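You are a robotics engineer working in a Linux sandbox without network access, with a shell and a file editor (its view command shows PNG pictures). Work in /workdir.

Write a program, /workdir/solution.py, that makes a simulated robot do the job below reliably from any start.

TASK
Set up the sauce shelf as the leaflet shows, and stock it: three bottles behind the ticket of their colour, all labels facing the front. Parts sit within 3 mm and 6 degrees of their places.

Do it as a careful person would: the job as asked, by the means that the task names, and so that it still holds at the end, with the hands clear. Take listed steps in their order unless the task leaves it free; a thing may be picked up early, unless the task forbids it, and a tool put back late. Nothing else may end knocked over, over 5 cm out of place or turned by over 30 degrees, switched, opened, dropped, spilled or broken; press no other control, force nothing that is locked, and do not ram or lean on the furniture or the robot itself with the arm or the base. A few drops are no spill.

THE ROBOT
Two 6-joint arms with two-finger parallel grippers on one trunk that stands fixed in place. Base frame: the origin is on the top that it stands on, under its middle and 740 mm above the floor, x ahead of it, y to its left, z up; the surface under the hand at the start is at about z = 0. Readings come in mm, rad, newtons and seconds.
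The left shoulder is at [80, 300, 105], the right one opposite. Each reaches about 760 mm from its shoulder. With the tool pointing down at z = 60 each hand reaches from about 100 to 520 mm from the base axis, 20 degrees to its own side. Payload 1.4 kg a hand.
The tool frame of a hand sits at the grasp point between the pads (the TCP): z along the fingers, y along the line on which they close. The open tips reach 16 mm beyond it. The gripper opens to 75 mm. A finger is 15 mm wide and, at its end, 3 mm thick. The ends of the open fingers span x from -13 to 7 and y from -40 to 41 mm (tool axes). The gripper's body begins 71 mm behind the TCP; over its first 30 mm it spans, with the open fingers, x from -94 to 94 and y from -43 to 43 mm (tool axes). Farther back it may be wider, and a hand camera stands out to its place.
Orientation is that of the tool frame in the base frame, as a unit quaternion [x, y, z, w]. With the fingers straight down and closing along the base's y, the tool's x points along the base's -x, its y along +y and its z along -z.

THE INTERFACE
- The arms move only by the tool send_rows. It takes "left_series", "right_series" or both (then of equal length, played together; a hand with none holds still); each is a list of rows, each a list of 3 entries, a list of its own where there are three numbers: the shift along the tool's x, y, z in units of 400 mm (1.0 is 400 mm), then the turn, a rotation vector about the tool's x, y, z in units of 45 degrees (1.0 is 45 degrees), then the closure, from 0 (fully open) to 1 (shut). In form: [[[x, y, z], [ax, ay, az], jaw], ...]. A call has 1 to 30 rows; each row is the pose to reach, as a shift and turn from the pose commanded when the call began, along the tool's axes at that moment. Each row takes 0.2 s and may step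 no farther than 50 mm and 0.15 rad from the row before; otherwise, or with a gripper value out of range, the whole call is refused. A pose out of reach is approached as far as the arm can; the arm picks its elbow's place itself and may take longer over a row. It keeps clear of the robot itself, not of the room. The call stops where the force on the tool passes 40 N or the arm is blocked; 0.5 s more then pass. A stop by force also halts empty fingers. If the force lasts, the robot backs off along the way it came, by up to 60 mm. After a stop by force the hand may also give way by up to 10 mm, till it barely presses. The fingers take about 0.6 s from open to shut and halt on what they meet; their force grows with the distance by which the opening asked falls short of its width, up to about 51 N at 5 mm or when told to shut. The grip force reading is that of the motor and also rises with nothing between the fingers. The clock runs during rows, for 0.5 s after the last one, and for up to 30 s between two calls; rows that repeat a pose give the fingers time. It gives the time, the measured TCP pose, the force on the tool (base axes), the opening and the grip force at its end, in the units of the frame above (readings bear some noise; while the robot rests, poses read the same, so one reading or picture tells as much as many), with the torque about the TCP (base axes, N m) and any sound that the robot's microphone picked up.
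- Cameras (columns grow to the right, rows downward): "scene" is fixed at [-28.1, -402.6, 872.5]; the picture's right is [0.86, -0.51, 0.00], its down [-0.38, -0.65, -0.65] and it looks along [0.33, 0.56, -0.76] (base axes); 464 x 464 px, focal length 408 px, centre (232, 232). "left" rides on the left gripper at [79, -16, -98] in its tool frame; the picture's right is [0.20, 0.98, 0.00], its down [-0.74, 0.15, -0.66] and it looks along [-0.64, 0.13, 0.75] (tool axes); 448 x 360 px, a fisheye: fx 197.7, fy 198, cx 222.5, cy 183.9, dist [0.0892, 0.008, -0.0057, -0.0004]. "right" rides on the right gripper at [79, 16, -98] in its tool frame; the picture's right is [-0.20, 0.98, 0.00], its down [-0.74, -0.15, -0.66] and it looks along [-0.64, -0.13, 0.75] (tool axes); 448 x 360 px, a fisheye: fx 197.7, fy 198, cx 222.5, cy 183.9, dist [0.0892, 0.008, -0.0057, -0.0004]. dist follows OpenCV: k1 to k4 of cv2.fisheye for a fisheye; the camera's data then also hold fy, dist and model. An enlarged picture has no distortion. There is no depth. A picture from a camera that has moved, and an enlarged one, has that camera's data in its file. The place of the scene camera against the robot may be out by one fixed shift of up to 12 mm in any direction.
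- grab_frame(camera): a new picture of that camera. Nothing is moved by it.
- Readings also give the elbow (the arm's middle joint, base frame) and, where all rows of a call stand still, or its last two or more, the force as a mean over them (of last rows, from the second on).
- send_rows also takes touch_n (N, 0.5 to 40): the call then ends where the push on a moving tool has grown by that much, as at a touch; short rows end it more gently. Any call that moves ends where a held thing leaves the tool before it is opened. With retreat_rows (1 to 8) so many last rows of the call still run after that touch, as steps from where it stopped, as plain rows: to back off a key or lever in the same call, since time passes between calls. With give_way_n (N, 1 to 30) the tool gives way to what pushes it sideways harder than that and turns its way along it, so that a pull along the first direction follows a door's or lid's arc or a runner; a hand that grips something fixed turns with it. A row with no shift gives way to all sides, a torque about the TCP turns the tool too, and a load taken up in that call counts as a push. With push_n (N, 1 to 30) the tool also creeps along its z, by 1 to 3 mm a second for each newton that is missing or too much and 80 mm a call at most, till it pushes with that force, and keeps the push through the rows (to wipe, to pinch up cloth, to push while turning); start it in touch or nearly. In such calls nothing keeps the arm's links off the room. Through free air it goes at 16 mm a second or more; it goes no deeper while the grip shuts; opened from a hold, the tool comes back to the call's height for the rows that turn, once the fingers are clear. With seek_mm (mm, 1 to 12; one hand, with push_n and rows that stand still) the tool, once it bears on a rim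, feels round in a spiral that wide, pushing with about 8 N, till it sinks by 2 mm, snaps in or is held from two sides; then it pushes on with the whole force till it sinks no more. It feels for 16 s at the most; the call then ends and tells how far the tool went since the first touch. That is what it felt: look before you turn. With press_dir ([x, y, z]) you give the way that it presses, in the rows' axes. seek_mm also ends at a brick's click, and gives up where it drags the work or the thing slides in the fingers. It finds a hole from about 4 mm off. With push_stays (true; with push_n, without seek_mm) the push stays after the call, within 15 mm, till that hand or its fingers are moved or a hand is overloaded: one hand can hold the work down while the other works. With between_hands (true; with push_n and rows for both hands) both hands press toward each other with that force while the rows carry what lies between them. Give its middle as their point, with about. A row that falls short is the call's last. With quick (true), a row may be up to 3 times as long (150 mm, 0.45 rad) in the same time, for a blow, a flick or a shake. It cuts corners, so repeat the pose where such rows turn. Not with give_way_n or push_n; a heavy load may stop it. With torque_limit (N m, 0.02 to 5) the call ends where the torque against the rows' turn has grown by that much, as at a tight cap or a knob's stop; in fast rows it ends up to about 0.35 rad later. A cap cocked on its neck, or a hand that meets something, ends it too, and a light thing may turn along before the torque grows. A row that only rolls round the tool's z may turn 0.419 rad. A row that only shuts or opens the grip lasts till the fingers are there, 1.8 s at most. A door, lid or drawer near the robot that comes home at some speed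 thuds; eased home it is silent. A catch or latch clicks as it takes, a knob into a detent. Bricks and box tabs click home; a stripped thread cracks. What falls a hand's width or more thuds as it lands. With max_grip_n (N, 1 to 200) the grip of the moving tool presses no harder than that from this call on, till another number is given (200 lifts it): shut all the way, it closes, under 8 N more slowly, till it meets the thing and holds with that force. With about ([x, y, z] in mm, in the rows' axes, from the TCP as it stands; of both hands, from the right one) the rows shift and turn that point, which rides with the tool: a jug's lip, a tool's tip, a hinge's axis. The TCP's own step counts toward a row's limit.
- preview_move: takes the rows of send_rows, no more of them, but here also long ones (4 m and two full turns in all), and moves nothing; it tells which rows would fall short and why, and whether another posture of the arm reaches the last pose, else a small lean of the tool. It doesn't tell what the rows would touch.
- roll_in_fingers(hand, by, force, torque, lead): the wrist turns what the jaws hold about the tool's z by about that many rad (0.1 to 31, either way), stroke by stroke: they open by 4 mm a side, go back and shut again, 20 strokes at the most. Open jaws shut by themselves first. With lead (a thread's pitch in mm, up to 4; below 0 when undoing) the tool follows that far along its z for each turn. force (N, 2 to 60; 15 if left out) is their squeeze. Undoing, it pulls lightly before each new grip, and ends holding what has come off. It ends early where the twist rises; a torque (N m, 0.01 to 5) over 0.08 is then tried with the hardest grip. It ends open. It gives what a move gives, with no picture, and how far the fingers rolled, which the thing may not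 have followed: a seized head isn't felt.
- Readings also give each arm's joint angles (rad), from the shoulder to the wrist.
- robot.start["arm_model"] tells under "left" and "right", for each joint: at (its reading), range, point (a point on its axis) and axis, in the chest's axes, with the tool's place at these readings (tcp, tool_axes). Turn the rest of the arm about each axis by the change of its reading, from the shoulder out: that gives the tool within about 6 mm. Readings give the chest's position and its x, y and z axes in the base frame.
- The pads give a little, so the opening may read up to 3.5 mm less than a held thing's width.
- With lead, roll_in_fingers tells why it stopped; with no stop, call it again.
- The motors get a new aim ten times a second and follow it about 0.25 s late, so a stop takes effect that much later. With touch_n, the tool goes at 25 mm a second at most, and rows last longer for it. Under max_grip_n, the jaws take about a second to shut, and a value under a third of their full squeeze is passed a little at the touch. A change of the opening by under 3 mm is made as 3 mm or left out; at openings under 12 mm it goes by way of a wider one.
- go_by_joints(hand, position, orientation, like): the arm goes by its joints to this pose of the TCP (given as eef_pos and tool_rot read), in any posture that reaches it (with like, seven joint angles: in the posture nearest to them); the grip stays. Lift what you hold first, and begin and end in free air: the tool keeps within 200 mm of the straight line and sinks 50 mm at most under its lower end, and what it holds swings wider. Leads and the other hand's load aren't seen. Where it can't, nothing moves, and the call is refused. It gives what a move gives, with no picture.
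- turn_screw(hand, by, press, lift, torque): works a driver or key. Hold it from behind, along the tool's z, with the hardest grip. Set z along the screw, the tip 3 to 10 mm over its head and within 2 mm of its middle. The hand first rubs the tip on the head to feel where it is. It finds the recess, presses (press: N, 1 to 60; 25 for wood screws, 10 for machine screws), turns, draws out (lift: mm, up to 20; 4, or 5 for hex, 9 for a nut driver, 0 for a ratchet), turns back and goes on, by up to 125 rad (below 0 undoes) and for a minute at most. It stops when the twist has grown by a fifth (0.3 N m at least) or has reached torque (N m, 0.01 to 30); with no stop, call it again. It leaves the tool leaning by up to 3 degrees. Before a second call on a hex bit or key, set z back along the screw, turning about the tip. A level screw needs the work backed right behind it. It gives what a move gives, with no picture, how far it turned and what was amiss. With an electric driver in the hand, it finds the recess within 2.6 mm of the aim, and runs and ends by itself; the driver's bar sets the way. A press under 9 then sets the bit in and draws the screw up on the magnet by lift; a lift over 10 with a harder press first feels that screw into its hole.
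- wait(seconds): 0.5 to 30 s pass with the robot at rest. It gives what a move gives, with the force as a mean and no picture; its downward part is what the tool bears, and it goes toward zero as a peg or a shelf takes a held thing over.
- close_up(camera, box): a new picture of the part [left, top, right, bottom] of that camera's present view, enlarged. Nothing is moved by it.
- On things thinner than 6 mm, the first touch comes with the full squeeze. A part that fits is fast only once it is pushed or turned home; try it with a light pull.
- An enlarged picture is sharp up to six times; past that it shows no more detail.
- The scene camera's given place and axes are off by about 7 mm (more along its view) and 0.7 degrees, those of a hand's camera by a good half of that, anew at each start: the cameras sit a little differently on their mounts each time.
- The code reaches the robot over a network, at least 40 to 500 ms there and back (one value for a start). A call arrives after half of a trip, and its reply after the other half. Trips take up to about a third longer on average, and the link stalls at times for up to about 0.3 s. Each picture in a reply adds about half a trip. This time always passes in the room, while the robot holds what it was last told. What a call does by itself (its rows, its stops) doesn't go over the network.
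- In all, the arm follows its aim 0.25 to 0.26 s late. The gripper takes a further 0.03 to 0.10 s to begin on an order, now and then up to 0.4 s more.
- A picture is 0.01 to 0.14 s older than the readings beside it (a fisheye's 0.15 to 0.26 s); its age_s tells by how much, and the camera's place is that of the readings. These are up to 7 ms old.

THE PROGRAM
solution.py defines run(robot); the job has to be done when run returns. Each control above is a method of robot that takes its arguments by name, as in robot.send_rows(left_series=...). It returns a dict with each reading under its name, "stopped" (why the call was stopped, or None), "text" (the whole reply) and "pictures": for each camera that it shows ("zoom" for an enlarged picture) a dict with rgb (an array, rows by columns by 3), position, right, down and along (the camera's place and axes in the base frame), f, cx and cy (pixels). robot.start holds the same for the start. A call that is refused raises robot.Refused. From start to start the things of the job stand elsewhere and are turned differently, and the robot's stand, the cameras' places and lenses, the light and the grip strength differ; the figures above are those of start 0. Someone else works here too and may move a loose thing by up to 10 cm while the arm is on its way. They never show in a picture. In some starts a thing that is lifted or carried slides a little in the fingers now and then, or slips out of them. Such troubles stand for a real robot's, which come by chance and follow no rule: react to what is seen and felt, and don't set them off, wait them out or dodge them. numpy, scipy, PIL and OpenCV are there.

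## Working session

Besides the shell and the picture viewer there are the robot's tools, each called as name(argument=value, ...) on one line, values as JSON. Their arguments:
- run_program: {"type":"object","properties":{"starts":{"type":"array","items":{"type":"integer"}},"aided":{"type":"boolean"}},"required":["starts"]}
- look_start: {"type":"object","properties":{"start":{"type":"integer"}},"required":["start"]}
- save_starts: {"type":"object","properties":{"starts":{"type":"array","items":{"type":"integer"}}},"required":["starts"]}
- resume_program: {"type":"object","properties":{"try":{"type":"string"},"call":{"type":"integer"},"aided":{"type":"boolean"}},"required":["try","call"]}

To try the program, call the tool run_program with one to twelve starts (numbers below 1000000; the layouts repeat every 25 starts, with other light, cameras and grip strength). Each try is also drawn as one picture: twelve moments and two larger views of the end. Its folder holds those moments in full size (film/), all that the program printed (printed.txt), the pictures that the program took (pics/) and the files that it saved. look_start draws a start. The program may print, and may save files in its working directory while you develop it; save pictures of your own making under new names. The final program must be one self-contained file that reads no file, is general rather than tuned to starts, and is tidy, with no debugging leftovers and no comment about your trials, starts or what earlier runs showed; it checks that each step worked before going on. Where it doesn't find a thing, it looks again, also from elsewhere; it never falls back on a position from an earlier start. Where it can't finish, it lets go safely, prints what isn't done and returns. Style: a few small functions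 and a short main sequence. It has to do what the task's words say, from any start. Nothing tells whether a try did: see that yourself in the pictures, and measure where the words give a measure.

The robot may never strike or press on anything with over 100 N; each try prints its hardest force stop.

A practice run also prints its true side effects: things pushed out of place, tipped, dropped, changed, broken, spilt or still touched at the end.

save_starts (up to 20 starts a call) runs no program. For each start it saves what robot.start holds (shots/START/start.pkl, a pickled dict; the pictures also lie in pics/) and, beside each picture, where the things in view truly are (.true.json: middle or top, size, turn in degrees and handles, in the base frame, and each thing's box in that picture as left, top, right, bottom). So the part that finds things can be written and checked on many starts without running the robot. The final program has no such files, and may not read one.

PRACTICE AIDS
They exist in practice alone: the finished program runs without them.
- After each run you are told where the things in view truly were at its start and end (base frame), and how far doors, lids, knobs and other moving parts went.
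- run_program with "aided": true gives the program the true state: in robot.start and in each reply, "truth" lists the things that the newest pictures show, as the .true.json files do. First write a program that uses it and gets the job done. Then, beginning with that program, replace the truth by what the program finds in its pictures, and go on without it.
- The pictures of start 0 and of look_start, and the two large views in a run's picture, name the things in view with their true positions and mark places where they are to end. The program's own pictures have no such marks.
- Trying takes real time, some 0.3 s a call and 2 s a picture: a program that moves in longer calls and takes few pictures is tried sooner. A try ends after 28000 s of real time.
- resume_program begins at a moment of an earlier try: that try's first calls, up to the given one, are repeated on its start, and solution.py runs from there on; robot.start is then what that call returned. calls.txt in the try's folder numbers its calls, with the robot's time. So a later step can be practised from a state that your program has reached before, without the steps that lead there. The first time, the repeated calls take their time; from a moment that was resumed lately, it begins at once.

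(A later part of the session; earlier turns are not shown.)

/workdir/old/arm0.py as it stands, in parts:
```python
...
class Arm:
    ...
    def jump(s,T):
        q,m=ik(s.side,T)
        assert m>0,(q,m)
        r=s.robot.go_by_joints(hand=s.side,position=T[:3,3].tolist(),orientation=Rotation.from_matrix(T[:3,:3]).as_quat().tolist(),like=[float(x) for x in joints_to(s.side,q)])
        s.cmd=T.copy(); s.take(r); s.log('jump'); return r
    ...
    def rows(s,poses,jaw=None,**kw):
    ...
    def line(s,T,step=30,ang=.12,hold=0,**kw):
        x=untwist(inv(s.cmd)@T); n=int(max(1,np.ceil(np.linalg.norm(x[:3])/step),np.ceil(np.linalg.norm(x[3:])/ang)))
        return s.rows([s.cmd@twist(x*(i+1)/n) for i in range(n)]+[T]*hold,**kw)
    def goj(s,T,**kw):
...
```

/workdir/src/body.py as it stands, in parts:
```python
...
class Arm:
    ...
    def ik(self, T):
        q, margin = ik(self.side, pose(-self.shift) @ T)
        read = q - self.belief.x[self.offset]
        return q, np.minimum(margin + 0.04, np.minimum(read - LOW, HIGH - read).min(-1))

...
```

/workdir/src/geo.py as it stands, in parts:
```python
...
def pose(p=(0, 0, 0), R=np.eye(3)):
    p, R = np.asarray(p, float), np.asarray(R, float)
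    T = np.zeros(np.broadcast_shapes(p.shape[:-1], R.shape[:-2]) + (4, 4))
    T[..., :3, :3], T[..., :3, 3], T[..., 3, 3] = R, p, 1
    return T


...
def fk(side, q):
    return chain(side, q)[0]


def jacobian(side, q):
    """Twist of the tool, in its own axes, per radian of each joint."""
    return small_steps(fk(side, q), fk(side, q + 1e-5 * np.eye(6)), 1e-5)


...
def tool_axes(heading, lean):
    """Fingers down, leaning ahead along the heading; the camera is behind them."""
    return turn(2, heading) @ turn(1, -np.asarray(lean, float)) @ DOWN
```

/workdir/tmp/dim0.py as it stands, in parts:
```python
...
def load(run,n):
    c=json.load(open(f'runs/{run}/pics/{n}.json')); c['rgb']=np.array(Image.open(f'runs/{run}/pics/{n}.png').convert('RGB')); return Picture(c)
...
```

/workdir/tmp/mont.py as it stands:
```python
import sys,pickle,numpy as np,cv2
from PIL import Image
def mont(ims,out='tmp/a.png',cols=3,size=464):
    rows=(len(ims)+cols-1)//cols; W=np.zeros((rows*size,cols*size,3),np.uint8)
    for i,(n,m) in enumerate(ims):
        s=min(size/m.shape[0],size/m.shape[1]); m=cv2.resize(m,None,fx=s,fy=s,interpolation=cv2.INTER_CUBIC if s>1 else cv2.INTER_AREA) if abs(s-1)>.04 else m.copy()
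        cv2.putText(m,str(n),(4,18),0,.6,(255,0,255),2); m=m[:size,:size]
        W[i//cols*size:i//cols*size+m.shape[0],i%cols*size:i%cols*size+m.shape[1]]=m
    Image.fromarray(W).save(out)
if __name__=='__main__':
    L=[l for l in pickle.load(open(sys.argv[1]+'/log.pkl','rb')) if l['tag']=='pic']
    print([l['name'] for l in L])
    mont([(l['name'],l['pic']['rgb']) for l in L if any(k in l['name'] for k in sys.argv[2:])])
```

View /workdir/tmp/a.png

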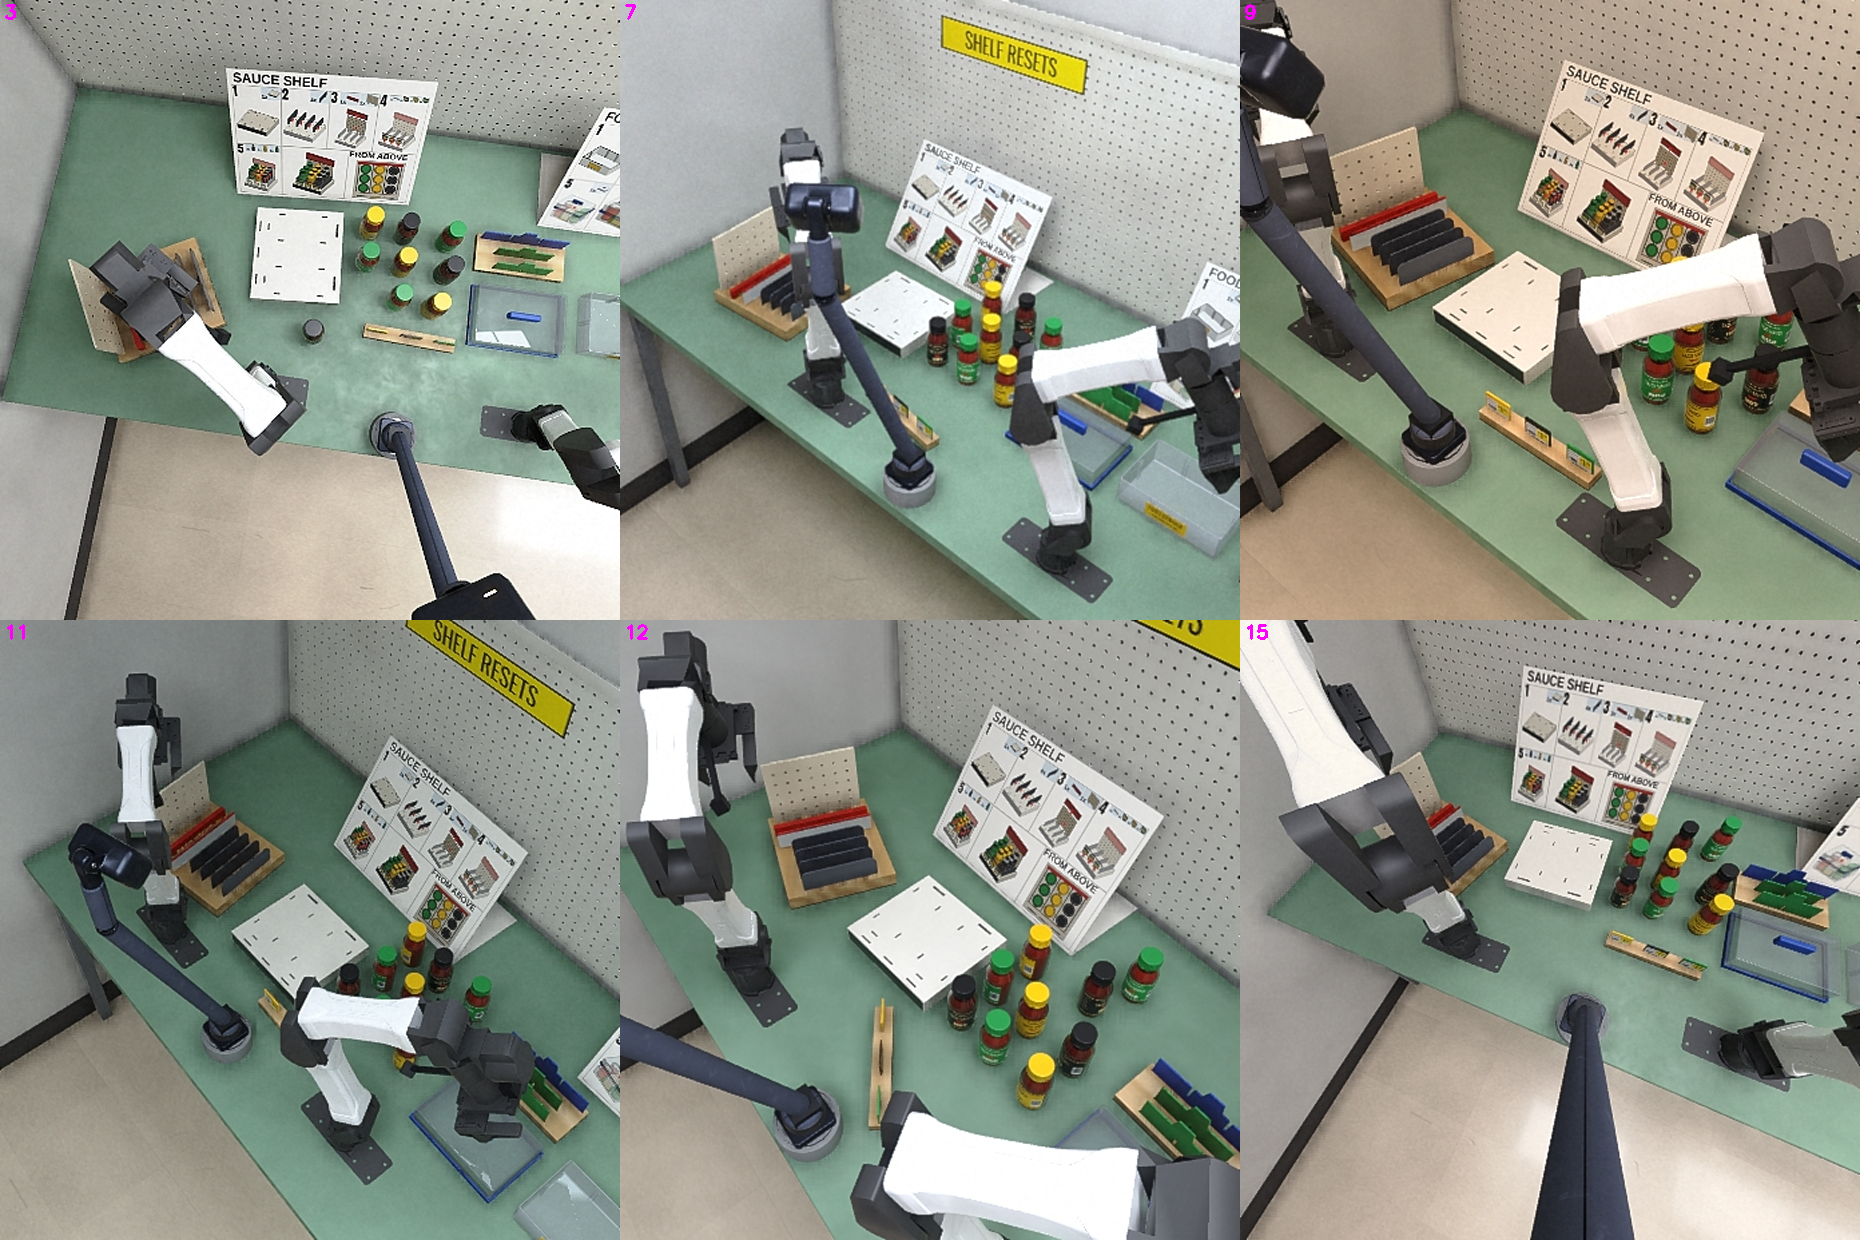

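```bash
cd /workdir && cat tmp/fric.py; cat > tmp/q1.py <<'E'
from dev import *
np.set_printoptions(precision=4,suppress=True,linewidth=200)
L=pickle.load(open('runs/010_start1/log.pkl','rb'))
print(len(L)); 
for l in L[3:9]:
    q2,_=ik(l['side'],l['read']); print(l['q'],(q2-l['q'])*1000, l['r'][l['side']+'_joint angles'], l['r'][l['side']+'_eef_pos'],l['r']['clock'])
print(L[5]['r']['text'])
E
python tmp/q1.py; cat solution.py; ls runs/011_start3; tail -5 runs/011_start3/calls.txt
```

```text
import sys,glob; sys.path.insert(0,'src')
from exp0 import *
import pickle
from scipy.optimize import least_squares
np.set_printoptions(precision=1,suppress=True,linewidth=200)
E,ids=deck_edges(); CAM=CAMS['left']
W=np.full((4*300,6*230,3),255,np.uint8)
for ri,run in enumerate(sorted(glob.glob('runs/010_start*'))):
    A=pickle.load(open(run+'/log.pkl','rb')); d=A[0]['deck']; D=flat(*d['centre'][:2],rad(d['yaw'])); L=[]
    for l in A:
        if l['tag']!='pic': continue
        pic=Picture(l['pic']); f=fit(pic,inv(pic.T)@coarse(pic,D),E,(7,5,3,2,2))
        if f and f[1]['inl']>.6*f[1]['n']: l['C']=f[0]; l['qg']=ik('left',pic.given@inv(CAM))[0]; L.append(l)
    K=[l for l in L if l['name']=='cal']; Q=np.array([l['qg'] for l in K])
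    def res(x):
        D2=flat(x[0],x[1],0)@D@flat(0,0,rad(x[2])); C=CAM@twist(np.r_[x[3:6],rad(x[6:9])]); r=[]
        for l,t in zip(K,fk('left',Q+rad(x[9:15]))@C):
            e=untwist(inv(l['C'])@inv(t)@D2); r.append(np.r_[e[:3],np.degrees(e[3:])*3])
        return np.r_[np.ravel(r),x[:3]/.5*.3,x[3:6]/4*.3,x[6:9]/.4*.3,x[9:]/3*.3]
    s=least_squares(res,np.zeros(15)); x=s.x; print(run,len(K),'cam',x[3:9],'off',x[9:],'rms',s.fun[:-15].std().round(2))
    D2=flat(x[0],x[1],0)@D@flat(0,0,rad(x[2])); C=CAM@twist(np.r_[x[3:6],rad(x[6:9])])
    K=[l for l in L if l['name']=='loop']
    qv=np.array([ik('left',D2@inv(l['C'])@inv(C))[0]-rad(x[9:]) for l in K]); qc=np.array([ik('left',l['cmd'])[0] for l in K]); qr=np.array([l['q'] for l in K]); qg=np.array([l['qg'] for l in K]); qe=np.array([ik('left',l['read'])[0] for l in K])
    print('   std vs visual: joints',(qr-qv).std(0)*1e3,'given cam',(qg-qv).std(0)*1e3,'eef',(qe-qv).std(0)*1e3)
    for j in range(6):
        for q,col in((qc,(200,200,200)),(qr,(255,0,0)),(qg,(0,160,0)),(qv,(0,0,255))):
            pts=np.c_[j*230+80+(qc[:,j]-qc[0,j])*3600,ri*300+200-(q[:,j]-qc[0,j])*4500]
            cv2.polylines(W,[np.int32(pts*8)],False,col,1,cv2.LINE_AA,3)
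cv2.imwrite('tmp/a.png',W[...,::-1])
91
[-0.466  -0.452   1.84    1.042   0.0032  0.005 ] [ 1.2432  1.0341 -1.6349  2.7352 -1.8282 -1.2243] [0.466, -0.452, 0.0, 1.84, 1.042, 1.574, 0.005] [290.7, 184.4, 235.3] 4.5
[-0.466  -0.155   1.883   1.126   0.0002  0.003 ] [ 0.9258 -0.0843  0.2766 -1.1188  0.7365  1.3755] [0.466, -0.155, 0.0, 1.883, 1.126, 1.571, 0.003] [289.5, 184.8, 143.8] 6.3
[-0.466  -0.155   1.883   1.126   0.0002  0.003 ] [ 0.9258 -0.0843  0.2766 -1.1188  0.7365  1.3755] [0.466, -0.155, 0.0, 1.883, 1.126, 1.571, 0.003] [289.5, 184.8, 143.8] 6.3
[-0.463  -0.105   1.847   1.321  -0.2428 -1.286 ] [ 1.8038  1.442  -1.9212  0.8668  0.6279 -1.0773] [0.463, -0.105, 0.0, 1.847, 1.321, 1.328, -1.286] [285.5, 189.2, 139.3] 9.4
[-0.463  -0.105   1.847   1.321  -0.2428 -1.286 ] [ 1.8038  1.442  -1.9212  0.8668  0.6279 -1.0773] [0.463, -0.105, 0.0, 1.847, 1.321, 1.328, -1.286] [285.5, 189.2, 139.3] 9.4
[-0.464  -0.098   1.836   1.328   0.2282  1.203 ] [ 0.2186 -0.2325  1.5922 -0.2042 -0.2398  0.9233] [0.464, -0.098, 0.0, 1.836, 1.328, 1.799, 1.203] [280.9, 186.8, 140.0] 16.5
clock: 6.3
left_eef_pos: [289.5, 184.8, 143.8]
left_tool_rot: [0.226, 0.964, -0.033, 0.14]
left_wrist_force: [-2.1, 0.4, -1.1]
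left_ft_torque: [0.05, -0.07, 0.07]
left_finger_gap: 75.0
left_grasp_force: 0.0
left_joint angles: [0.466, -0.155, 0.0, 1.883, 1.126, 1.571, 0.003]
left_elbow: [41.0, 308.8, 366.0]
right_eef_pos: [399.5, -294.2, 120.8]
right_tool_rot: [0.005, 1.0, 0.005, -0.009]
right_wrist_force: [-0.6, 0.4, 0.1]
right_ft_torque: [-0.01, 0.0, 0.02]
right_finger_gap: 75.0
right_grasp_force: 0.2
right_joint angles: [0.01, 0.456, 0.0, 1.285, 1.419, 1.56, 0.021]
right_elbow: [195.9, -298.9, 342.2]
left joints allow a turn about the tool's z of: [2.094, -2.094]
chest position: [0.0, -0.1, 105.1]
chest axes: [[1.0, 0.0, 0.0], [0.0, 1.0, 0.0], [0.0, 0.0, 1.0]]
import sys; sys.path.insert(0,'/workdir/src')
from exp0 import *
def cfg(pan,yaw=0,roll=0,a=-.35,b=1.5,c=1.42): return np.array([pan,a,b,c,yaw,roll])
def look_cfg(side,p,dist,want):
    rng=np.random.default_rng(0); pan=np.arctan2(*(p-BASE[side])[1::-1])
    q=rng.uniform([pan-.9,-.9,.6,.7,-.8,-1.7],[pan+.9,.9,2.3,1.45,.8,1.7],(60000,6)); T,P=chain(side,q); Cm=T@CAMS[side]
    d=p-Cm[:,:3,3]; r=np.linalg.norm(d,axis=1); v=T[:,:3,:3]@np.array([-.3,0,.954]); cs=(v*d).sum(1)/r
    ok=(T[:,2,3]>195)&(P[:,3,2]>270)&(P[:,2,2]>270)&(T[:,0,3]<370)&(P[:,3,0]<400)&(T[:,0,3]>150)&(T[:,1,3]<420)&(Cm[:,2,3]>230)&(Cm[:,0,3]<400)&(Cm[:,0,3]>100)&(cs>.95)
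    sc=np.where(ok,-d[:,2]/r-np.abs(q[:,4:]-want).sum(1)+8*cs-np.abs(r-dist)/150,-99); k=sc.argmax(); return T[k] if ok[k] else None
def run(robot):
  try:
    A={s:Arm(robot,s) for s in('left','right')}; L,R=A.values()
    d=[t for t in robot.start['truth'] if t['name']=='shelf deck'][0]; c=np.array(d['centre'])+[0,0,18]; L.log('truth',things=robot.start['truth'])
    for a,s in((L,1),(R,-1)):
        a.jump(pose(a.read[:3,3]+[0,0,45],tool_axes(a.q[0],.15)))
        a.line(pose(a.cmd[:3,3]+[0,0,100],tool_axes(a.q[0],.65)))
        a.goj(fk(a.side,cfg(a.q[0]))); a.goj(fk(a.side,cfg(s*1.0)))
    L.snap(cam='scene',tag='scene')
    for a,s in((L,1),(R,-1)):
        for pan in(1.0,.3,-.4,-1.1):
            a.goj(fk(a.side,cfg(s*pan))); a.rows([a.cmd]); a.snap(tag='survey')
        for dist,want in((280,(0,0)),(260,(.5,1.2)),(260,(-.5,1.2)),(260,(-.5,-1.2)),(260,(.5,-1.2)),(340,(0,0))):
            T=look_cfg(a.side,c,dist+(60 if s<0 else 0),np.array(want))
            if T is None: print('none',a.side,want); continue
            a.goj(T); a.rows([a.cmd]); a.snap(tag='cal')
        a.goj(fk(a.side,cfg(a.q[0]))); a.goj(fk(a.side,cfg(-s*.3 if s>0 else -1.0)))
        if s>0: L.snap(cam='scene',tag='scene2'); a.goj(fk(a.side,cfg(1.0)))
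  finally: save()
calls.txt
film
film.png
log.pkl
pics
printed.txt
solution.py
73 116.9 s send_rows
74 118.0 s send_rows
75 118.3 s grab_frame
76 121.2 s send_rows
77 126.0 s send_rows
```

```bash
cd /workdir && sed -i "s#sys.path.insert(0,'src')#sys.path[:0]=['old','src']#" tmp/fric.py && python tmp/fric.py 2>&1 | tail -12
```

```text
runs/010_start1 7 cam [-2.1  4.6 -9.4  0.3  0.3  0.2] off [ 0.1 -1.6  2.1 -2.  -0.4  4.2] rms 0.44
   std vs visual: joints [2.6 0.8 0.6 1.  1.6 0.9] given cam [2.4 0.9 0.6 0.7 1.8 1.1] eef [2.6 1.  1.  1.1 1.5 1.3]
runs/010_start13 7 cam [ -1.8   8.6 -12.9   0.3   0.2   0.2] off [-1.  -3.3  3.8 -5.1  0.7  1. ] rms 0.7
   std vs visual: joints [2.4 1.  0.9 1.  1.9 1.5] given cam [2.3 0.9 0.9 1.1 2.1 1.5] eef [2.4 1.1 1.3 1.4 1.9 1.5]
runs/010_start50 7 cam [ -2.1   5.8 -11.4   0.1  -0.    0. ] off [-1.4 -1.   1.6 -1.9  2.1  0.1] rms 0.67
   std vs visual: joints [2.8 0.8 0.6 0.7 2.3 1.7] given cam [2.6 0.9 0.7 1.2 2.2 1.6] eef [3.  0.9 1.  1.  2.4 2.2]
runs/010_start9 7 cam [ 2.9  4.2  6.9 -0.4  0.  -0.1] off [-2.4 -1.4  1.9 -3.4  2.6  1.9] rms 0.38
   std vs visual: joints [2.1 1.1 1.2 1.  2.3 1.1] given cam [2.1 1.3 1.  0.9 2.2 0.9] eef [2.3 1.4 1.5 1.5 2.4 1.3]
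```

View /workdir/tmp/a.png

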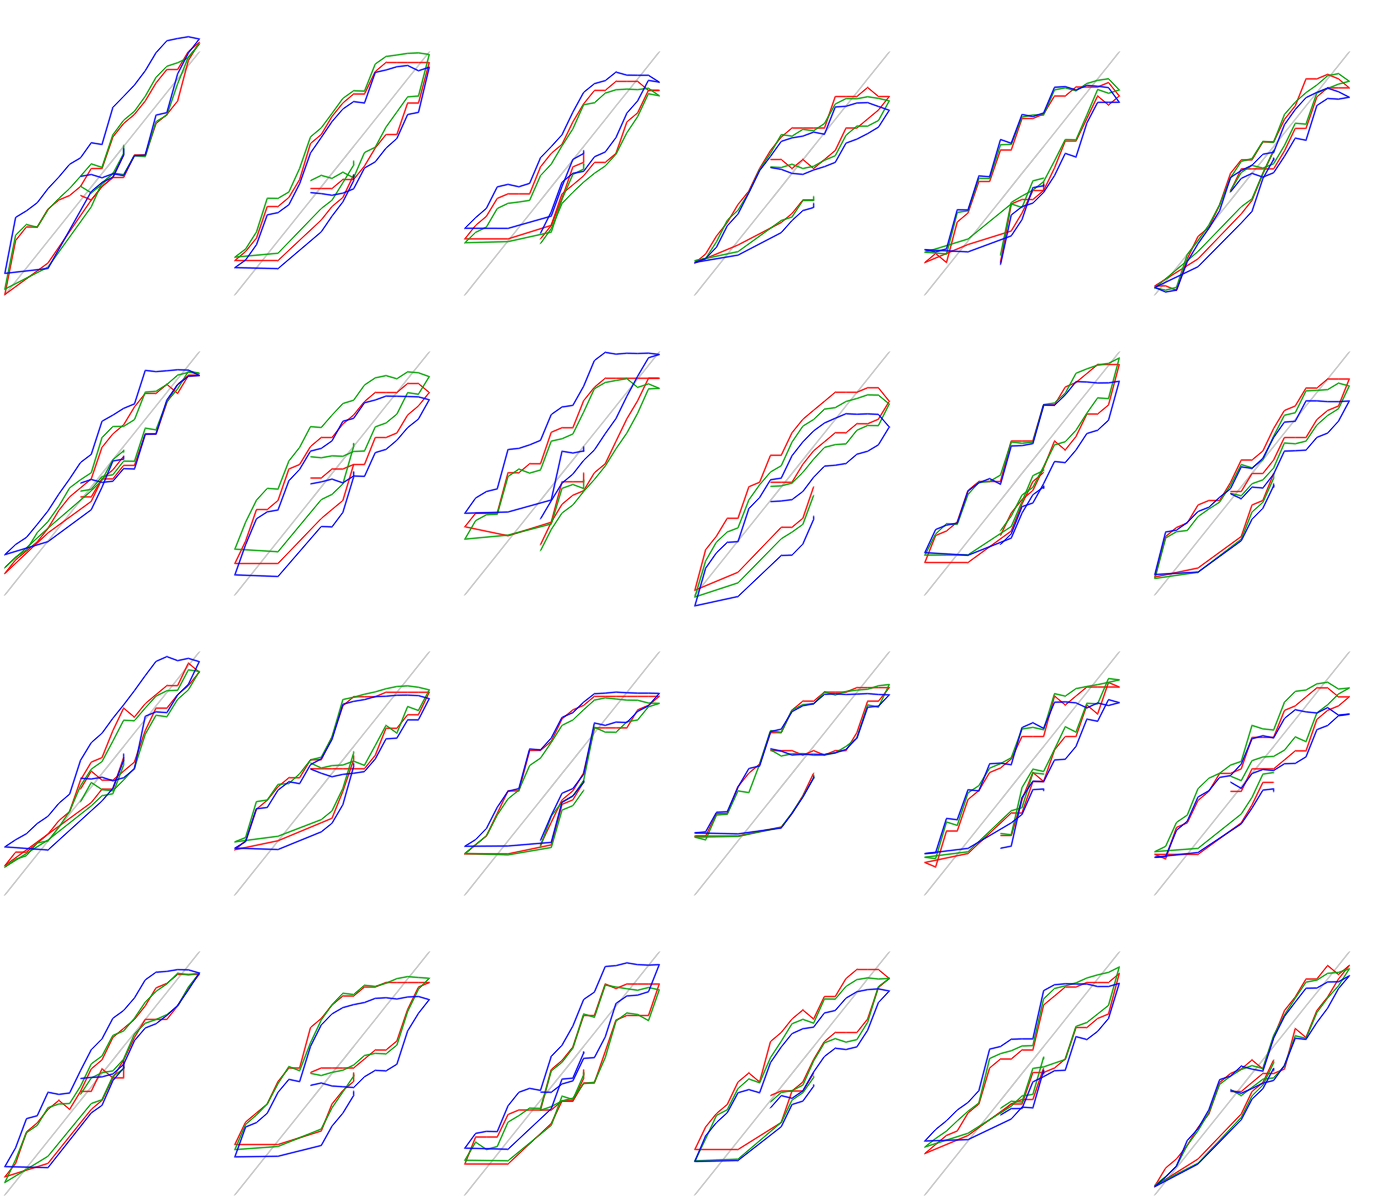

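```bash
cd /workdir && cat > solution.py <<'E'
import sys; sys.path[:0]=['/workdir/old','/workdir/src']
from arm0 import *
BAND=np.array([.007,.009,.010,.013,.009,.010])
def run(robot):
  out=[]
  try:
    a=Arm(robot,'left'); rng=np.random.default_rng(int(a.read[2,3]*10))
    a.jump(pose(a.read[:3,3]+[0,0,45],tool_axes(a.q[0],.15)))
    a.line(pose(a.cmd[:3,3]+[-60,0,100],tool_axes(a.q[0],.65)))
    def go(Q): a.rows(list(fk('left',np.array(Q)))); return a.q.copy()
    for rep in range(3):
      for meth in ('fb','ff','dith2','dith1','dith3'):
        q=np.array([-.3,-.2,1.6,1.3,0,0])+rng.uniform(-1,1,6)*[.2,.1,.1,.1,.4,.8]
        a.goj(fk('left',q)); rec=[a.q-q]; c=q.copy()
        if meth=='fb':
            for k in range(5): c=c+(q-a.q); rec.append(go([c])-q)
        elif meth=='ff':
            for k in range(5):
                e=q-a.q; s=np.sign(e); new=np.where(s*(c-a.q)>0,c+e,q+s*BAND*.6)
                c=np.where(abs(e)>.0012,new,c); rec.append(go([c])-q)
        else:
            n=int(meth[-1]); am={1:np.linspace(3.5,.5,12),2:np.linspace(2,.4,8),3:np.linspace(1.6,.5,6)}[n]
            for k in range(3):
                rec.append(go([c+BAND*x*(-1)**i for i,x in enumerate(am) for _ in range(n)]+[c])-q); c=c-rec[-1]*.7
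        out.append((meth,q,np.array(rec)))
  finally: pickle.dump(out,open('log.pkl','wb'))
E
```

```text
(no output)
```

run_program(starts=[1,9,13])

```text
start 1: the program crashed; ended at 20 s after 16 calls; force stops 0; side effects: none; picture: runs/012_start1/film.png
truly, at the start (base frame, mm): shelf deck middle [286.0, 188.0, 18.0], turned -80.0 degrees; lane divider middle [315.0, 391.0, 48.0], turned -7.0 degrees; lane divider middle [319.0, 424.0, 48.0], turned -7.0 degrees; lane divider middle [323.0, 458.0, 48.0], turned -7.0 degrees; lane divider middle [327.0, 492.0, 48.0], turned -7.0 degrees; front fence middle [331.0, 527.0, 45.0], turned -7.0 degrees; back board middle [342.0, 611.0, 94.0], turned -7.0 degrees; header sign middle [336.0, 567.0, 30.0], turned -7.0 degrees; price ticket middle [164.0, -159.0, 30.0], turned -111.0 degrees; mild sauce bottle middle [305.0, -75.0, 59.0], turned -55.0 degrees; mild sauce bottle middle [387.0, 7.0, 59.0], turned -140.0 degrees; mild sauce bottle middle [571.0, -140.0, 59.0], turned -47.0 degrees; price ticket middle [221.0, -13.0, 30.0], turned -111.0 degrees; medium sauce bottle middle [296.0, -164.0, 59.0], turned -116.0 degrees; medium sauce bottle middle [387.0, -75.0, 59.0], turned -30.0 degrees; medium sauce bottle middle [469.0, 7.0, 59.0], turned -160.0 degrees
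truly, at the end (base frame, mm): shelf deck middle [286.0, 188.0, 18.0], turned -80.0 degrees; lane divider middle [315.0, 391.0, 48.0], turned -7.0 degrees; lane divider middle [319.0, 424.0, 48.0], turned -7.0 degrees; lane divider middle [323.0, 458.0, 48.0], turned -7.0 degrees; lane divider middle [327.0, 492.0, 48.0], turned -7.0 degrees; front fence middle [331.0, 527.0, 45.0], turned -7.0 degrees; back board middle [342.0, 611.0, 94.0], turned -7.0 degrees; header sign middle [336.0, 567.0, 30.0], turned -7.0 degrees; price ticket middle [164.0, -159.0, 30.0], turned -111.0 degrees; mild sauce bottle middle [305.0, -75.0, 59.0], turned -55.0 degrees; mild sauce bottle middle [387.0, 7.0, 59.0], turned -140.0 degrees; mild sauce bottle middle [571.0, -140.0, 59.0], turned -47.0 degrees; price ticket middle [221.0, -13.0, 30.0], turned -111.0 degrees; medium sauce bottle middle [296.0, -164.0, 59.0], turned -116.0 degrees; medium sauce bottle middle [387.0, -75.0, 59.0], turned -30.0 degrees; medium sauce bottle middle [469.0, 7.0, 59.0], turned -160.0 degrees
Traceback (most recent call last):
  File "solution.py", line 24, in run
    rec.append(go([c+BAND*x*(-1)**i for i,x in enumerate(am) for _ in range(n)]+[c])-q); c=c-rec[-1]*.7
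               ~~^^^^^^^^^^^^^^^^^^^^^^^^^^^^^^^^^^^^^^^^^^^^^^^^^^^^^^^^^^^^^^^^^^^
  File "solution.py", line 10, in go
    def go(Q): a.rows(list(fk('left',np.array(Q)))); return a.q.copy()
               ~~~~~~^^^^^^^^^^^^^^^^^^^^^^^^^^^^^^
  File "/workdir/old/arm0.py", line 26, in rows
    r=s.robot.send_rows(**{s.side+'_series':rows},**kw); s.cmd=ch[-1].copy(); s.take(r); s.log('rows')
Refused: row 3 steps farther than a row can; nothing moved

start 9: the program crashed; ended at 21 s after 16 calls; force stops 0; side effects: none; picture: runs/012_start9/film.png
truly, at the start (base frame, mm): shelf deck middle [295.0, 98.0, 18.0], turned -93.0 degrees; lane divider middle [277.0, 280.0, 48.0], turned -14.0 degrees; lane divider middle [285.0, 313.0, 48.0], turned -14.0 degrees; lane divider middle [293.0, 346.0, 48.0], turned -14.0 degrees; lane divider middle [302.0, 379.0, 48.0], turned -14.0 degrees; front fence middle [310.0, 413.0, 45.0], turned -14.0 degrees; back board middle [331.0, 496.0, 94.0], turned -14.0 degrees; header sign middle [320.0, 453.0, 30.0], turned -14.0 degrees; price ticket middle [113.0, -177.0, 30.0], turned -89.0 degrees; mild sauce bottle middle [305.0, -175.0, 59.0], turned -55.0 degrees; mild sauce bottle middle [387.0, -93.0, 59.0], turned -140.0 degrees; mild sauce bottle middle [522.0, -257.0, 59.0], turned -84.0 degrees; price ticket middle [110.0, -22.0, 30.0], turned -89.0 degrees; medium sauce bottle middle [300.0, -260.0, 59.0], turned -112.0 degrees; medium sauce bottle middle [387.0, -175.0, 59.0], turned -30.0 degrees; medium sauce bottle middle [476.0, -96.0, 59.0], turned -162.0 degrees
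truly, at the end (base frame, mm): shelf deck middle [295.0, 98.0, 18.0], turned -93.0 degrees; lane divider middle [277.0, 280.0, 48.0], turned -14.0 degrees; lane divider middle [285.0, 313.0, 48.0], turned -14.0 degrees; lane divider middle [293.0, 346.0, 48.0], turned -14.0 degrees; lane divider middle [302.0, 379.0, 48.0], turned -14.0 degrees; front fence middle [310.0, 413.0, 45.0], turned -14.0 degrees; back board middle [331.0, 496.0, 94.0], turned -14.0 degrees; header sign middle [320.0, 453.0, 30.0], turned -14.0 degrees; price ticket middle [113.0, -177.0, 30.0], turned -89.0 degrees; mild sauce bottle middle [305.0, -175.0, 59.0], turned -55.0 degrees; mild sauce bottle middle [387.0, -93.0, 59.0], turned -140.0 degrees; mild sauce bottle middle [522.0, -257.0, 59.0], turned -84.0 degrees; price ticket middle [110.0, -22.0, 30.0], turned -89.0 degrees; medium sauce bottle middle [300.0, -260.0, 59.0], turned -112.0 degrees; medium sauce bottle middle [387.0, -175.0, 59.0], turned -30.0 degrees; medium sauce bottle middle [476.0, -96.0, 59.0], turned -162.0 degrees
Traceback (most recent call last):
  File "solution.py", line 24, in run
    rec.append(go([c+BAND*x*(-1)**i for i,x in enumerate(am) for _ in range(n)]+[c])-q); c=c-rec[-1]*.7
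               ~~^^^^^^^^^^^^^^^^^^^^^^^^^^^^^^^^^^^^^^^^^^^^^^^^^^^^^^^^^^^^^^^^^^^
  File "solution.py", line 10, in go
    def go(Q): a.rows(list(fk('left',np.array(Q)))); return a.q.copy()
               ~~~~~~^^^^^^^^^^^^^^^^^^^^^^^^^^^^^^
  File "/workdir/old/arm0.py", line 26, in rows
    r=s.robot.send_rows(**{s.side+'_series':rows},**kw); s.cmd=ch[-1].copy(); s.take(r); s.log('rows')
Refused: row 3 steps farther than a row can; nothing moved

start 13: the program crashed; ended at 33 s after 20 calls; force stops 0; side effects: none; picture: runs/012_start13/film.png
truly, at the start (base frame, mm): shelf deck middle [343.0, 199.0, 18.0], turned -82.0 degrees; lane divider middle [320.0, 383.0, 48.0], turned 9.0 degrees; lane divider middle [315.0, 417.0, 48.0], turned 9.0 degrees; lane divider middle [310.0, 451.0, 48.0], turned 9.0 degrees; lane divider middle [304.0, 484.0, 48.0], turned 9.0 degrees; front fence middle [299.0, 519.0, 45.0], turned 9.0 degrees; back board middle [286.0, 603.0, 94.0], turned 9.0 degrees; header sign middle [293.0, 559.0, 30.0], turned 9.0 degrees; price ticket middle [168.0, -92.0, 30.0], turned -96.0 degrees; mild sauce bottle middle [296.0, -77.0, 59.0], turned -77.0 degrees; mild sauce bottle middle [387.0, 7.0, 59.0], turned -140.0 degrees; mild sauce bottle middle [471.0, -193.0, 59.0], turned -91.0 degrees; price ticket middle [184.0, 63.0, 30.0], turned -96.0 degrees; medium sauce bottle middle [307.0, -198.0, 59.0], turned -95.0 degrees; medium sauce bottle middle [387.0, -75.0, 59.0], turned -30.0 degrees; medium sauce bottle middle [485.0, 25.0, 59.0], turned -163.0 degrees
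truly, at the end (base frame, mm): shelf deck middle [343.0, 199.0, 18.0], turned -82.0 degrees; lane divider middle [320.0, 383.0, 48.0], turned 9.0 degrees; lane divider middle [315.0, 417.0, 48.0], turned 9.0 degrees; lane divider middle [310.0, 451.0, 48.0], turned 9.0 degrees; lane divider middle [304.0, 484.0, 48.0], turned 9.0 degrees; front fence middle [299.0, 519.0, 45.0], turned 9.0 degrees; back board middle [286.0, 603.0, 94.0], turned 9.0 degrees; header sign middle [293.0, 559.0, 30.0], turned 9.0 degrees; price ticket middle [168.0, -92.0, 30.0], turned -96.0 degrees; mild sauce bottle middle [296.0, -77.0, 59.0], turned -77.0 degrees; mild sauce bottle middle [387.0, 7.0, 59.0], turned -140.0 degrees; mild sauce bottle middle [471.0, -193.0, 59.0], turned -91.0 degrees; price ticket middle [184.0, 63.0, 30.0], turned -96.0 degrees; medium sauce bottle middle [307.0, -198.0, 59.0], turned -95.0 degrees; medium sauce bottle middle [387.0, -75.0, 59.0], turned -30.0 degrees; medium sauce bottle middle [485.0, 25.0, 59.0], turned -163.0 degrees
Traceback (most recent call last):
  File "solution.py", line 24, in run
    rec.append(go([c+BAND*x*(-1)**i for i,x in enumerate(am) for _ in range(n)]+[c])-q); c=c-rec[-1]*.7
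               ~~^^^^^^^^^^^^^^^^^^^^^^^^^^^^^^^^^^^^^^^^^^^^^^^^^^^^^^^^^^^^^^^^^^^
  File "solution.py", line 10, in go
    def go(Q): a.rows(list(fk('left',np.array(Q)))); return a.q.copy()
               ~~~~~~^^^^^^^^^^^^^^^^^^^^^^^^^^^^^^
  File "/workdir/old/arm0.py", line 26, in rows
    r=s.robot.send_rows(**{s.side+'_series':rows},**kw); s.cmd=ch[-1].copy(); s.take(r); s.log('rows')
Refused: row 2 steps farther than a row can; nothing moved
```

```bash
cd /workdir && sed -i 's/^BAND=.*/BAND=np.array([.007,.009,.010,.013,.009,.010]); SG=np.array([1,1,-1,1,1,1])/; s/c+BAND\*x\*/c+SG*BAND*x*/; s/np.linspace(3.5,.5,12)/np.linspace(2.6,.5,14)/; s/np.linspace(2,.4,8)/np.linspace(1.7,.4,8)/' solution.py
```

```text
(no output)
```

run_program(starts=[1,9], aided=true)

```text
start 1: the program ran to its end; ended at 175 s after 74 calls; force stops 0; side effects: none; picture: runs/013_start1/film.png
truly, at the start (base frame, mm): shelf deck middle [286.0, 188.0, 18.0], turned -80.0 degrees; lane divider middle [315.0, 391.0, 48.0], turned -7.0 degrees; lane divider middle [319.0, 424.0, 48.0], turned -7.0 degrees; lane divider middle [323.0, 458.0, 48.0], turned -7.0 degrees; lane divider middle [327.0, 492.0, 48.0], turned -7.0 degrees; front fence middle [331.0, 527.0, 45.0], turned -7.0 degrees; back board middle [342.0, 611.0, 94.0], turned -7.0 degrees; header sign middle [336.0, 567.0, 30.0], turned -7.0 degrees; price ticket middle [164.0, -159.0, 30.0], turned -111.0 degrees; mild sauce bottle middle [305.0, -75.0, 59.0], turned -55.0 degrees; mild sauce bottle middle [387.0, 7.0, 59.0], turned -140.0 degrees; mild sauce bottle middle [571.0, -140.0, 59.0], turned -47.0 degrees; price ticket middle [221.0, -13.0, 30.0], turned -111.0 degrees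; medium sauce bottle middle [296.0, -164.0, 59.0], turned -116.0 degrees; medium sauce bottle middle [387.0, -75.0, 59.0], turned -30.0 degrees; medium sauce bottle middle [469.0, 7.0, 59.0], turned -160.0 degrees
truly, at the end (base frame, mm): shelf deck middle [286.0, 188.0, 18.0], turned -80.0 degrees; lane divider middle [315.0, 391.0, 48.0], turned -7.0 degrees; lane divider middle [319.0, 424.0, 48.0], turned -7.0 degrees; lane divider middle [323.0, 458.0, 48.0], turned -7.0 degrees; lane divider middle [327.0, 492.0, 48.0], turned -7.0 degrees; front fence middle [331.0, 527.0, 45.0], turned -7.0 degrees; back board middle [342.0, 611.0, 94.0], turned -7.0 degrees; header sign middle [336.0, 567.0, 30.0], turned -7.0 degrees; price ticket middle [164.0, -159.0, 30.0], turned -111.0 degrees; mild sauce bottle middle [305.0, -75.0, 59.0], turned -55.0 degrees; mild sauce bottle middle [387.0, 7.0, 59.0], turned -140.0 degrees; mild sauce bottle middle [571.0, -140.0, 59.0], turned -47.0 degrees; price ticket middle [221.0, -13.0, 30.0], turned -111.0 degrees; medium sauce bottle middle [296.0, -164.0, 59.0], turned -116.0 degrees; medium sauce bottle middle [387.0, -75.0, 59.0], turned -30.0 degrees; medium sauce bottle middle [469.0, 7.0, 59.0], turned -160.0 degrees

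start 9: the program ran to its end; ended at 183 s after 74 calls; force stops 0; side effects: none; picture: runs/013_start9/film.png
truly, at the start (base frame, mm): shelf deck middle [295.0, 98.0, 18.0], turned -93.0 degrees; lane divider middle [277.0, 280.0, 48.0], turned -14.0 degrees; lane divider middle [285.0, 313.0, 48.0], turned -14.0 degrees; lane divider middle [293.0, 346.0, 48.0], turned -14.0 degrees; lane divider middle [302.0, 379.0, 48.0], turned -14.0 degrees; front fence middle [310.0, 413.0, 45.0], turned -14.0 degrees; back board middle [331.0, 496.0, 94.0], turned -14.0 degrees; header sign middle [320.0, 453.0, 30.0], turned -14.0 degrees; price ticket middle [113.0, -177.0, 30.0], turned -89.0 degrees; mild sauce bottle middle [305.0, -175.0, 59.0], turned -55.0 degrees; mild sauce bottle middle [387.0, -93.0, 59.0], turned -140.0 degrees; mild sauce bottle middle [522.0, -257.0, 59.0], turned -84.0 degrees; price ticket middle [110.0, -22.0, 30.0], turned -89.0 degrees; medium sauce bottle middle [300.0, -260.0, 59.0], turned -112.0 degrees; medium sauce bottle middle [387.0, -175.0, 59.0], turned -30.0 degrees; medium sauce bottle middle [476.0, -96.0, 59.0], turned -162.0 degrees
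truly, at the end (base frame, mm): shelf deck middle [295.0, 98.0, 18.0], turned -93.0 degrees; lane divider middle [277.0, 280.0, 48.0], turned -14.0 degrees; lane divider middle [285.0, 313.0, 48.0], turned -14.0 degrees; lane divider middle [293.0, 346.0, 48.0], turned -14.0 degrees; lane divider middle [302.0, 379.0, 48.0], turned -14.0 degrees; front fence middle [310.0, 413.0, 45.0], turned -14.0 degrees; back board middle [331.0, 496.0, 94.0], turned -14.0 degrees; header sign middle [320.0, 453.0, 30.0], turned -14.0 degrees; price ticket middle [113.0, -177.0, 30.0], turned -89.0 degrees; mild sauce bottle middle [305.0, -175.0, 59.0], turned -55.0 degrees; mild sauce bottle middle [387.0, -93.0, 59.0], turned -140.0 degrees; mild sauce bottle middle [522.0, -257.0, 59.0], turned -84.0 degrees; price ticket middle [110.0, -22.0, 30.0], turned -89.0 degrees; medium sauce bottle middle [300.0, -260.0, 59.0], turned -112.0 degrees; medium sauce bottle middle [387.0, -175.0, 59.0], turned -30.0 degrees; medium sauce bottle middle [476.0, -96.0, 59.0], turned -162.0 degrees
```

```bash
cd /workdir && cat > tmp/q2.py <<'E'
from dev import *
import glob
np.set_printoptions(precision=1,suppress=True,linewidth=200)
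R={}
for f in glob.glob('runs/013*/log.pkl'):
    for m,q,rec in pickle.load(open(f,'rb')):
        J=jacobian('left',q); R.setdefault(m,[]).append(np.c_[rec*1000,rec@J[:3].T])
for m,v in R.items():
    v=np.array(v); print(m); print(np.sqrt((v**2).mean(0)))
print(np.array(R['fb'])[:,0])
print(np.array(R['dith2'])[:,1])
E
python tmp/q2.py
```

```text
fb
[[ 7.7  6.8 12.8  9.4  9.2  8.5  2.9  1.3  3.5]
 [ 3.5  4.8  4.8  2.1  3.5  4.1  1.1  0.6  0.5]
 [ 3.2  3.6  5.3  3.   2.1  3.5  1.   0.7  1.2]
 [ 1.4  3.   5.8  2.6  2.4  3.   0.7  0.6  1.5]
 [ 1.5  2.8  5.3  2.6  2.2  2.2  1.   0.6  1.2]
 [ 1.7  2.8  3.   2.5  2.1  2.3  0.8  0.5  0.5]]
ff
[[ 5.7  7.1 12.1  8.9  7.9  8.4  2.   2.6  3.4]
 [ 3.9  3.5  4.9  4.8  3.5  3.2  1.   1.   1.3]
 [ 4.   3.7  2.9  4.1  2.9  4.4  1.5  1.2  1.1]
 [ 2.9  2.3  2.5  1.5  3.6  5.2  0.4  0.5  0.6]
 [ 2.8  2.5  1.8  2.7  1.3  4.   0.8  0.9  0.7]
 [ 3.3  2.1  3.2  5.   2.9  2.9  1.4  0.7  0.8]]
dith2
[[ 3.9 10.4 11.8  9.1  8.7  9.4  1.9  2.9  3.2]
 [ 2.8  1.5  6.6  3.5  2.3  1.3  1.   1.   1.3]
 [ 2.2  3.6  4.4  3.5  3.7  2.3  0.7  0.3  0.5]
 [ 4.3  4.1  3.9  2.9  3.   3.1  1.   1.2  0.9]]
dith1
[[4.9 6.5 7.8 7.5 8.8 6.2 2.7 2.4 2.2]
 [2.7 1.4 3.4 3.3 2.1 3.6 1.2 0.7 0.8]
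 [2.2 2.5 3.3 3.7 1.1 2.7 0.9 0.6 0.7]
 [2.6 3.6 4.4 5.  1.6 4.6 1.1 0.6 1. ]]
dith3
[[ 6.2  8.2  9.8  8.2  6.6 11.   3.8  1.1  1. ]
 [ 2.4  3.3  5.2  3.3  2.6  1.2  0.9  0.7  1.3]
 [ 1.9  3.1  3.5  2.5  2.4  1.1  0.7  0.7  0.5]
 [ 2.5  3.1  4.6  2.3  2.2  2.2  0.9  0.7  0.8]]
[[  1.7 -10.4  11.7  -7.8   7.4   7.2   1.8   0.3  -0.6]
 [  1.7   2.7  23.4 -18.8  -3.9   2.2   0.7  -1.    6.7]
 [ -0.5   9.4  -6.4  -5.1  -9.3 -10.6  -2.4  -2.1   0.9]
 [  9.2  -3.1 -14.   -1.8   7.8 -10.2  -5.3   0.6  -3.7]
 [ -2.7   4.1   5.1   9.3  -4.5  11.5   3.5  -2.    1.4]
 [ 16.1  -7.   -6.3   1.8 -16.5  -5.5  -1.    0.9  -3.3]]
[[-3.  -0.2  7.8 -1.6  4.   1.3  1.5  0.9  1.8]
 [-4.   0.8  5.1  2.  -1.5  0.8  0.6 -2.   1. ]
 [-0.8  0.2  6.4 -0.7  2.3 -0.   1.4 -0.4  1.4]
 [ 2.4  1.5  0.5  2.  -2.8 -0.6  0.   0.5  0.2]
 [-4.2 -2.8  7.4 -3.   0.7  2.7  1.3 -0.9  0.8]
 [ 0.2 -1.8  8.9 -7.3 -0.2  0.5  0.3 -0.1  1.7]]
```

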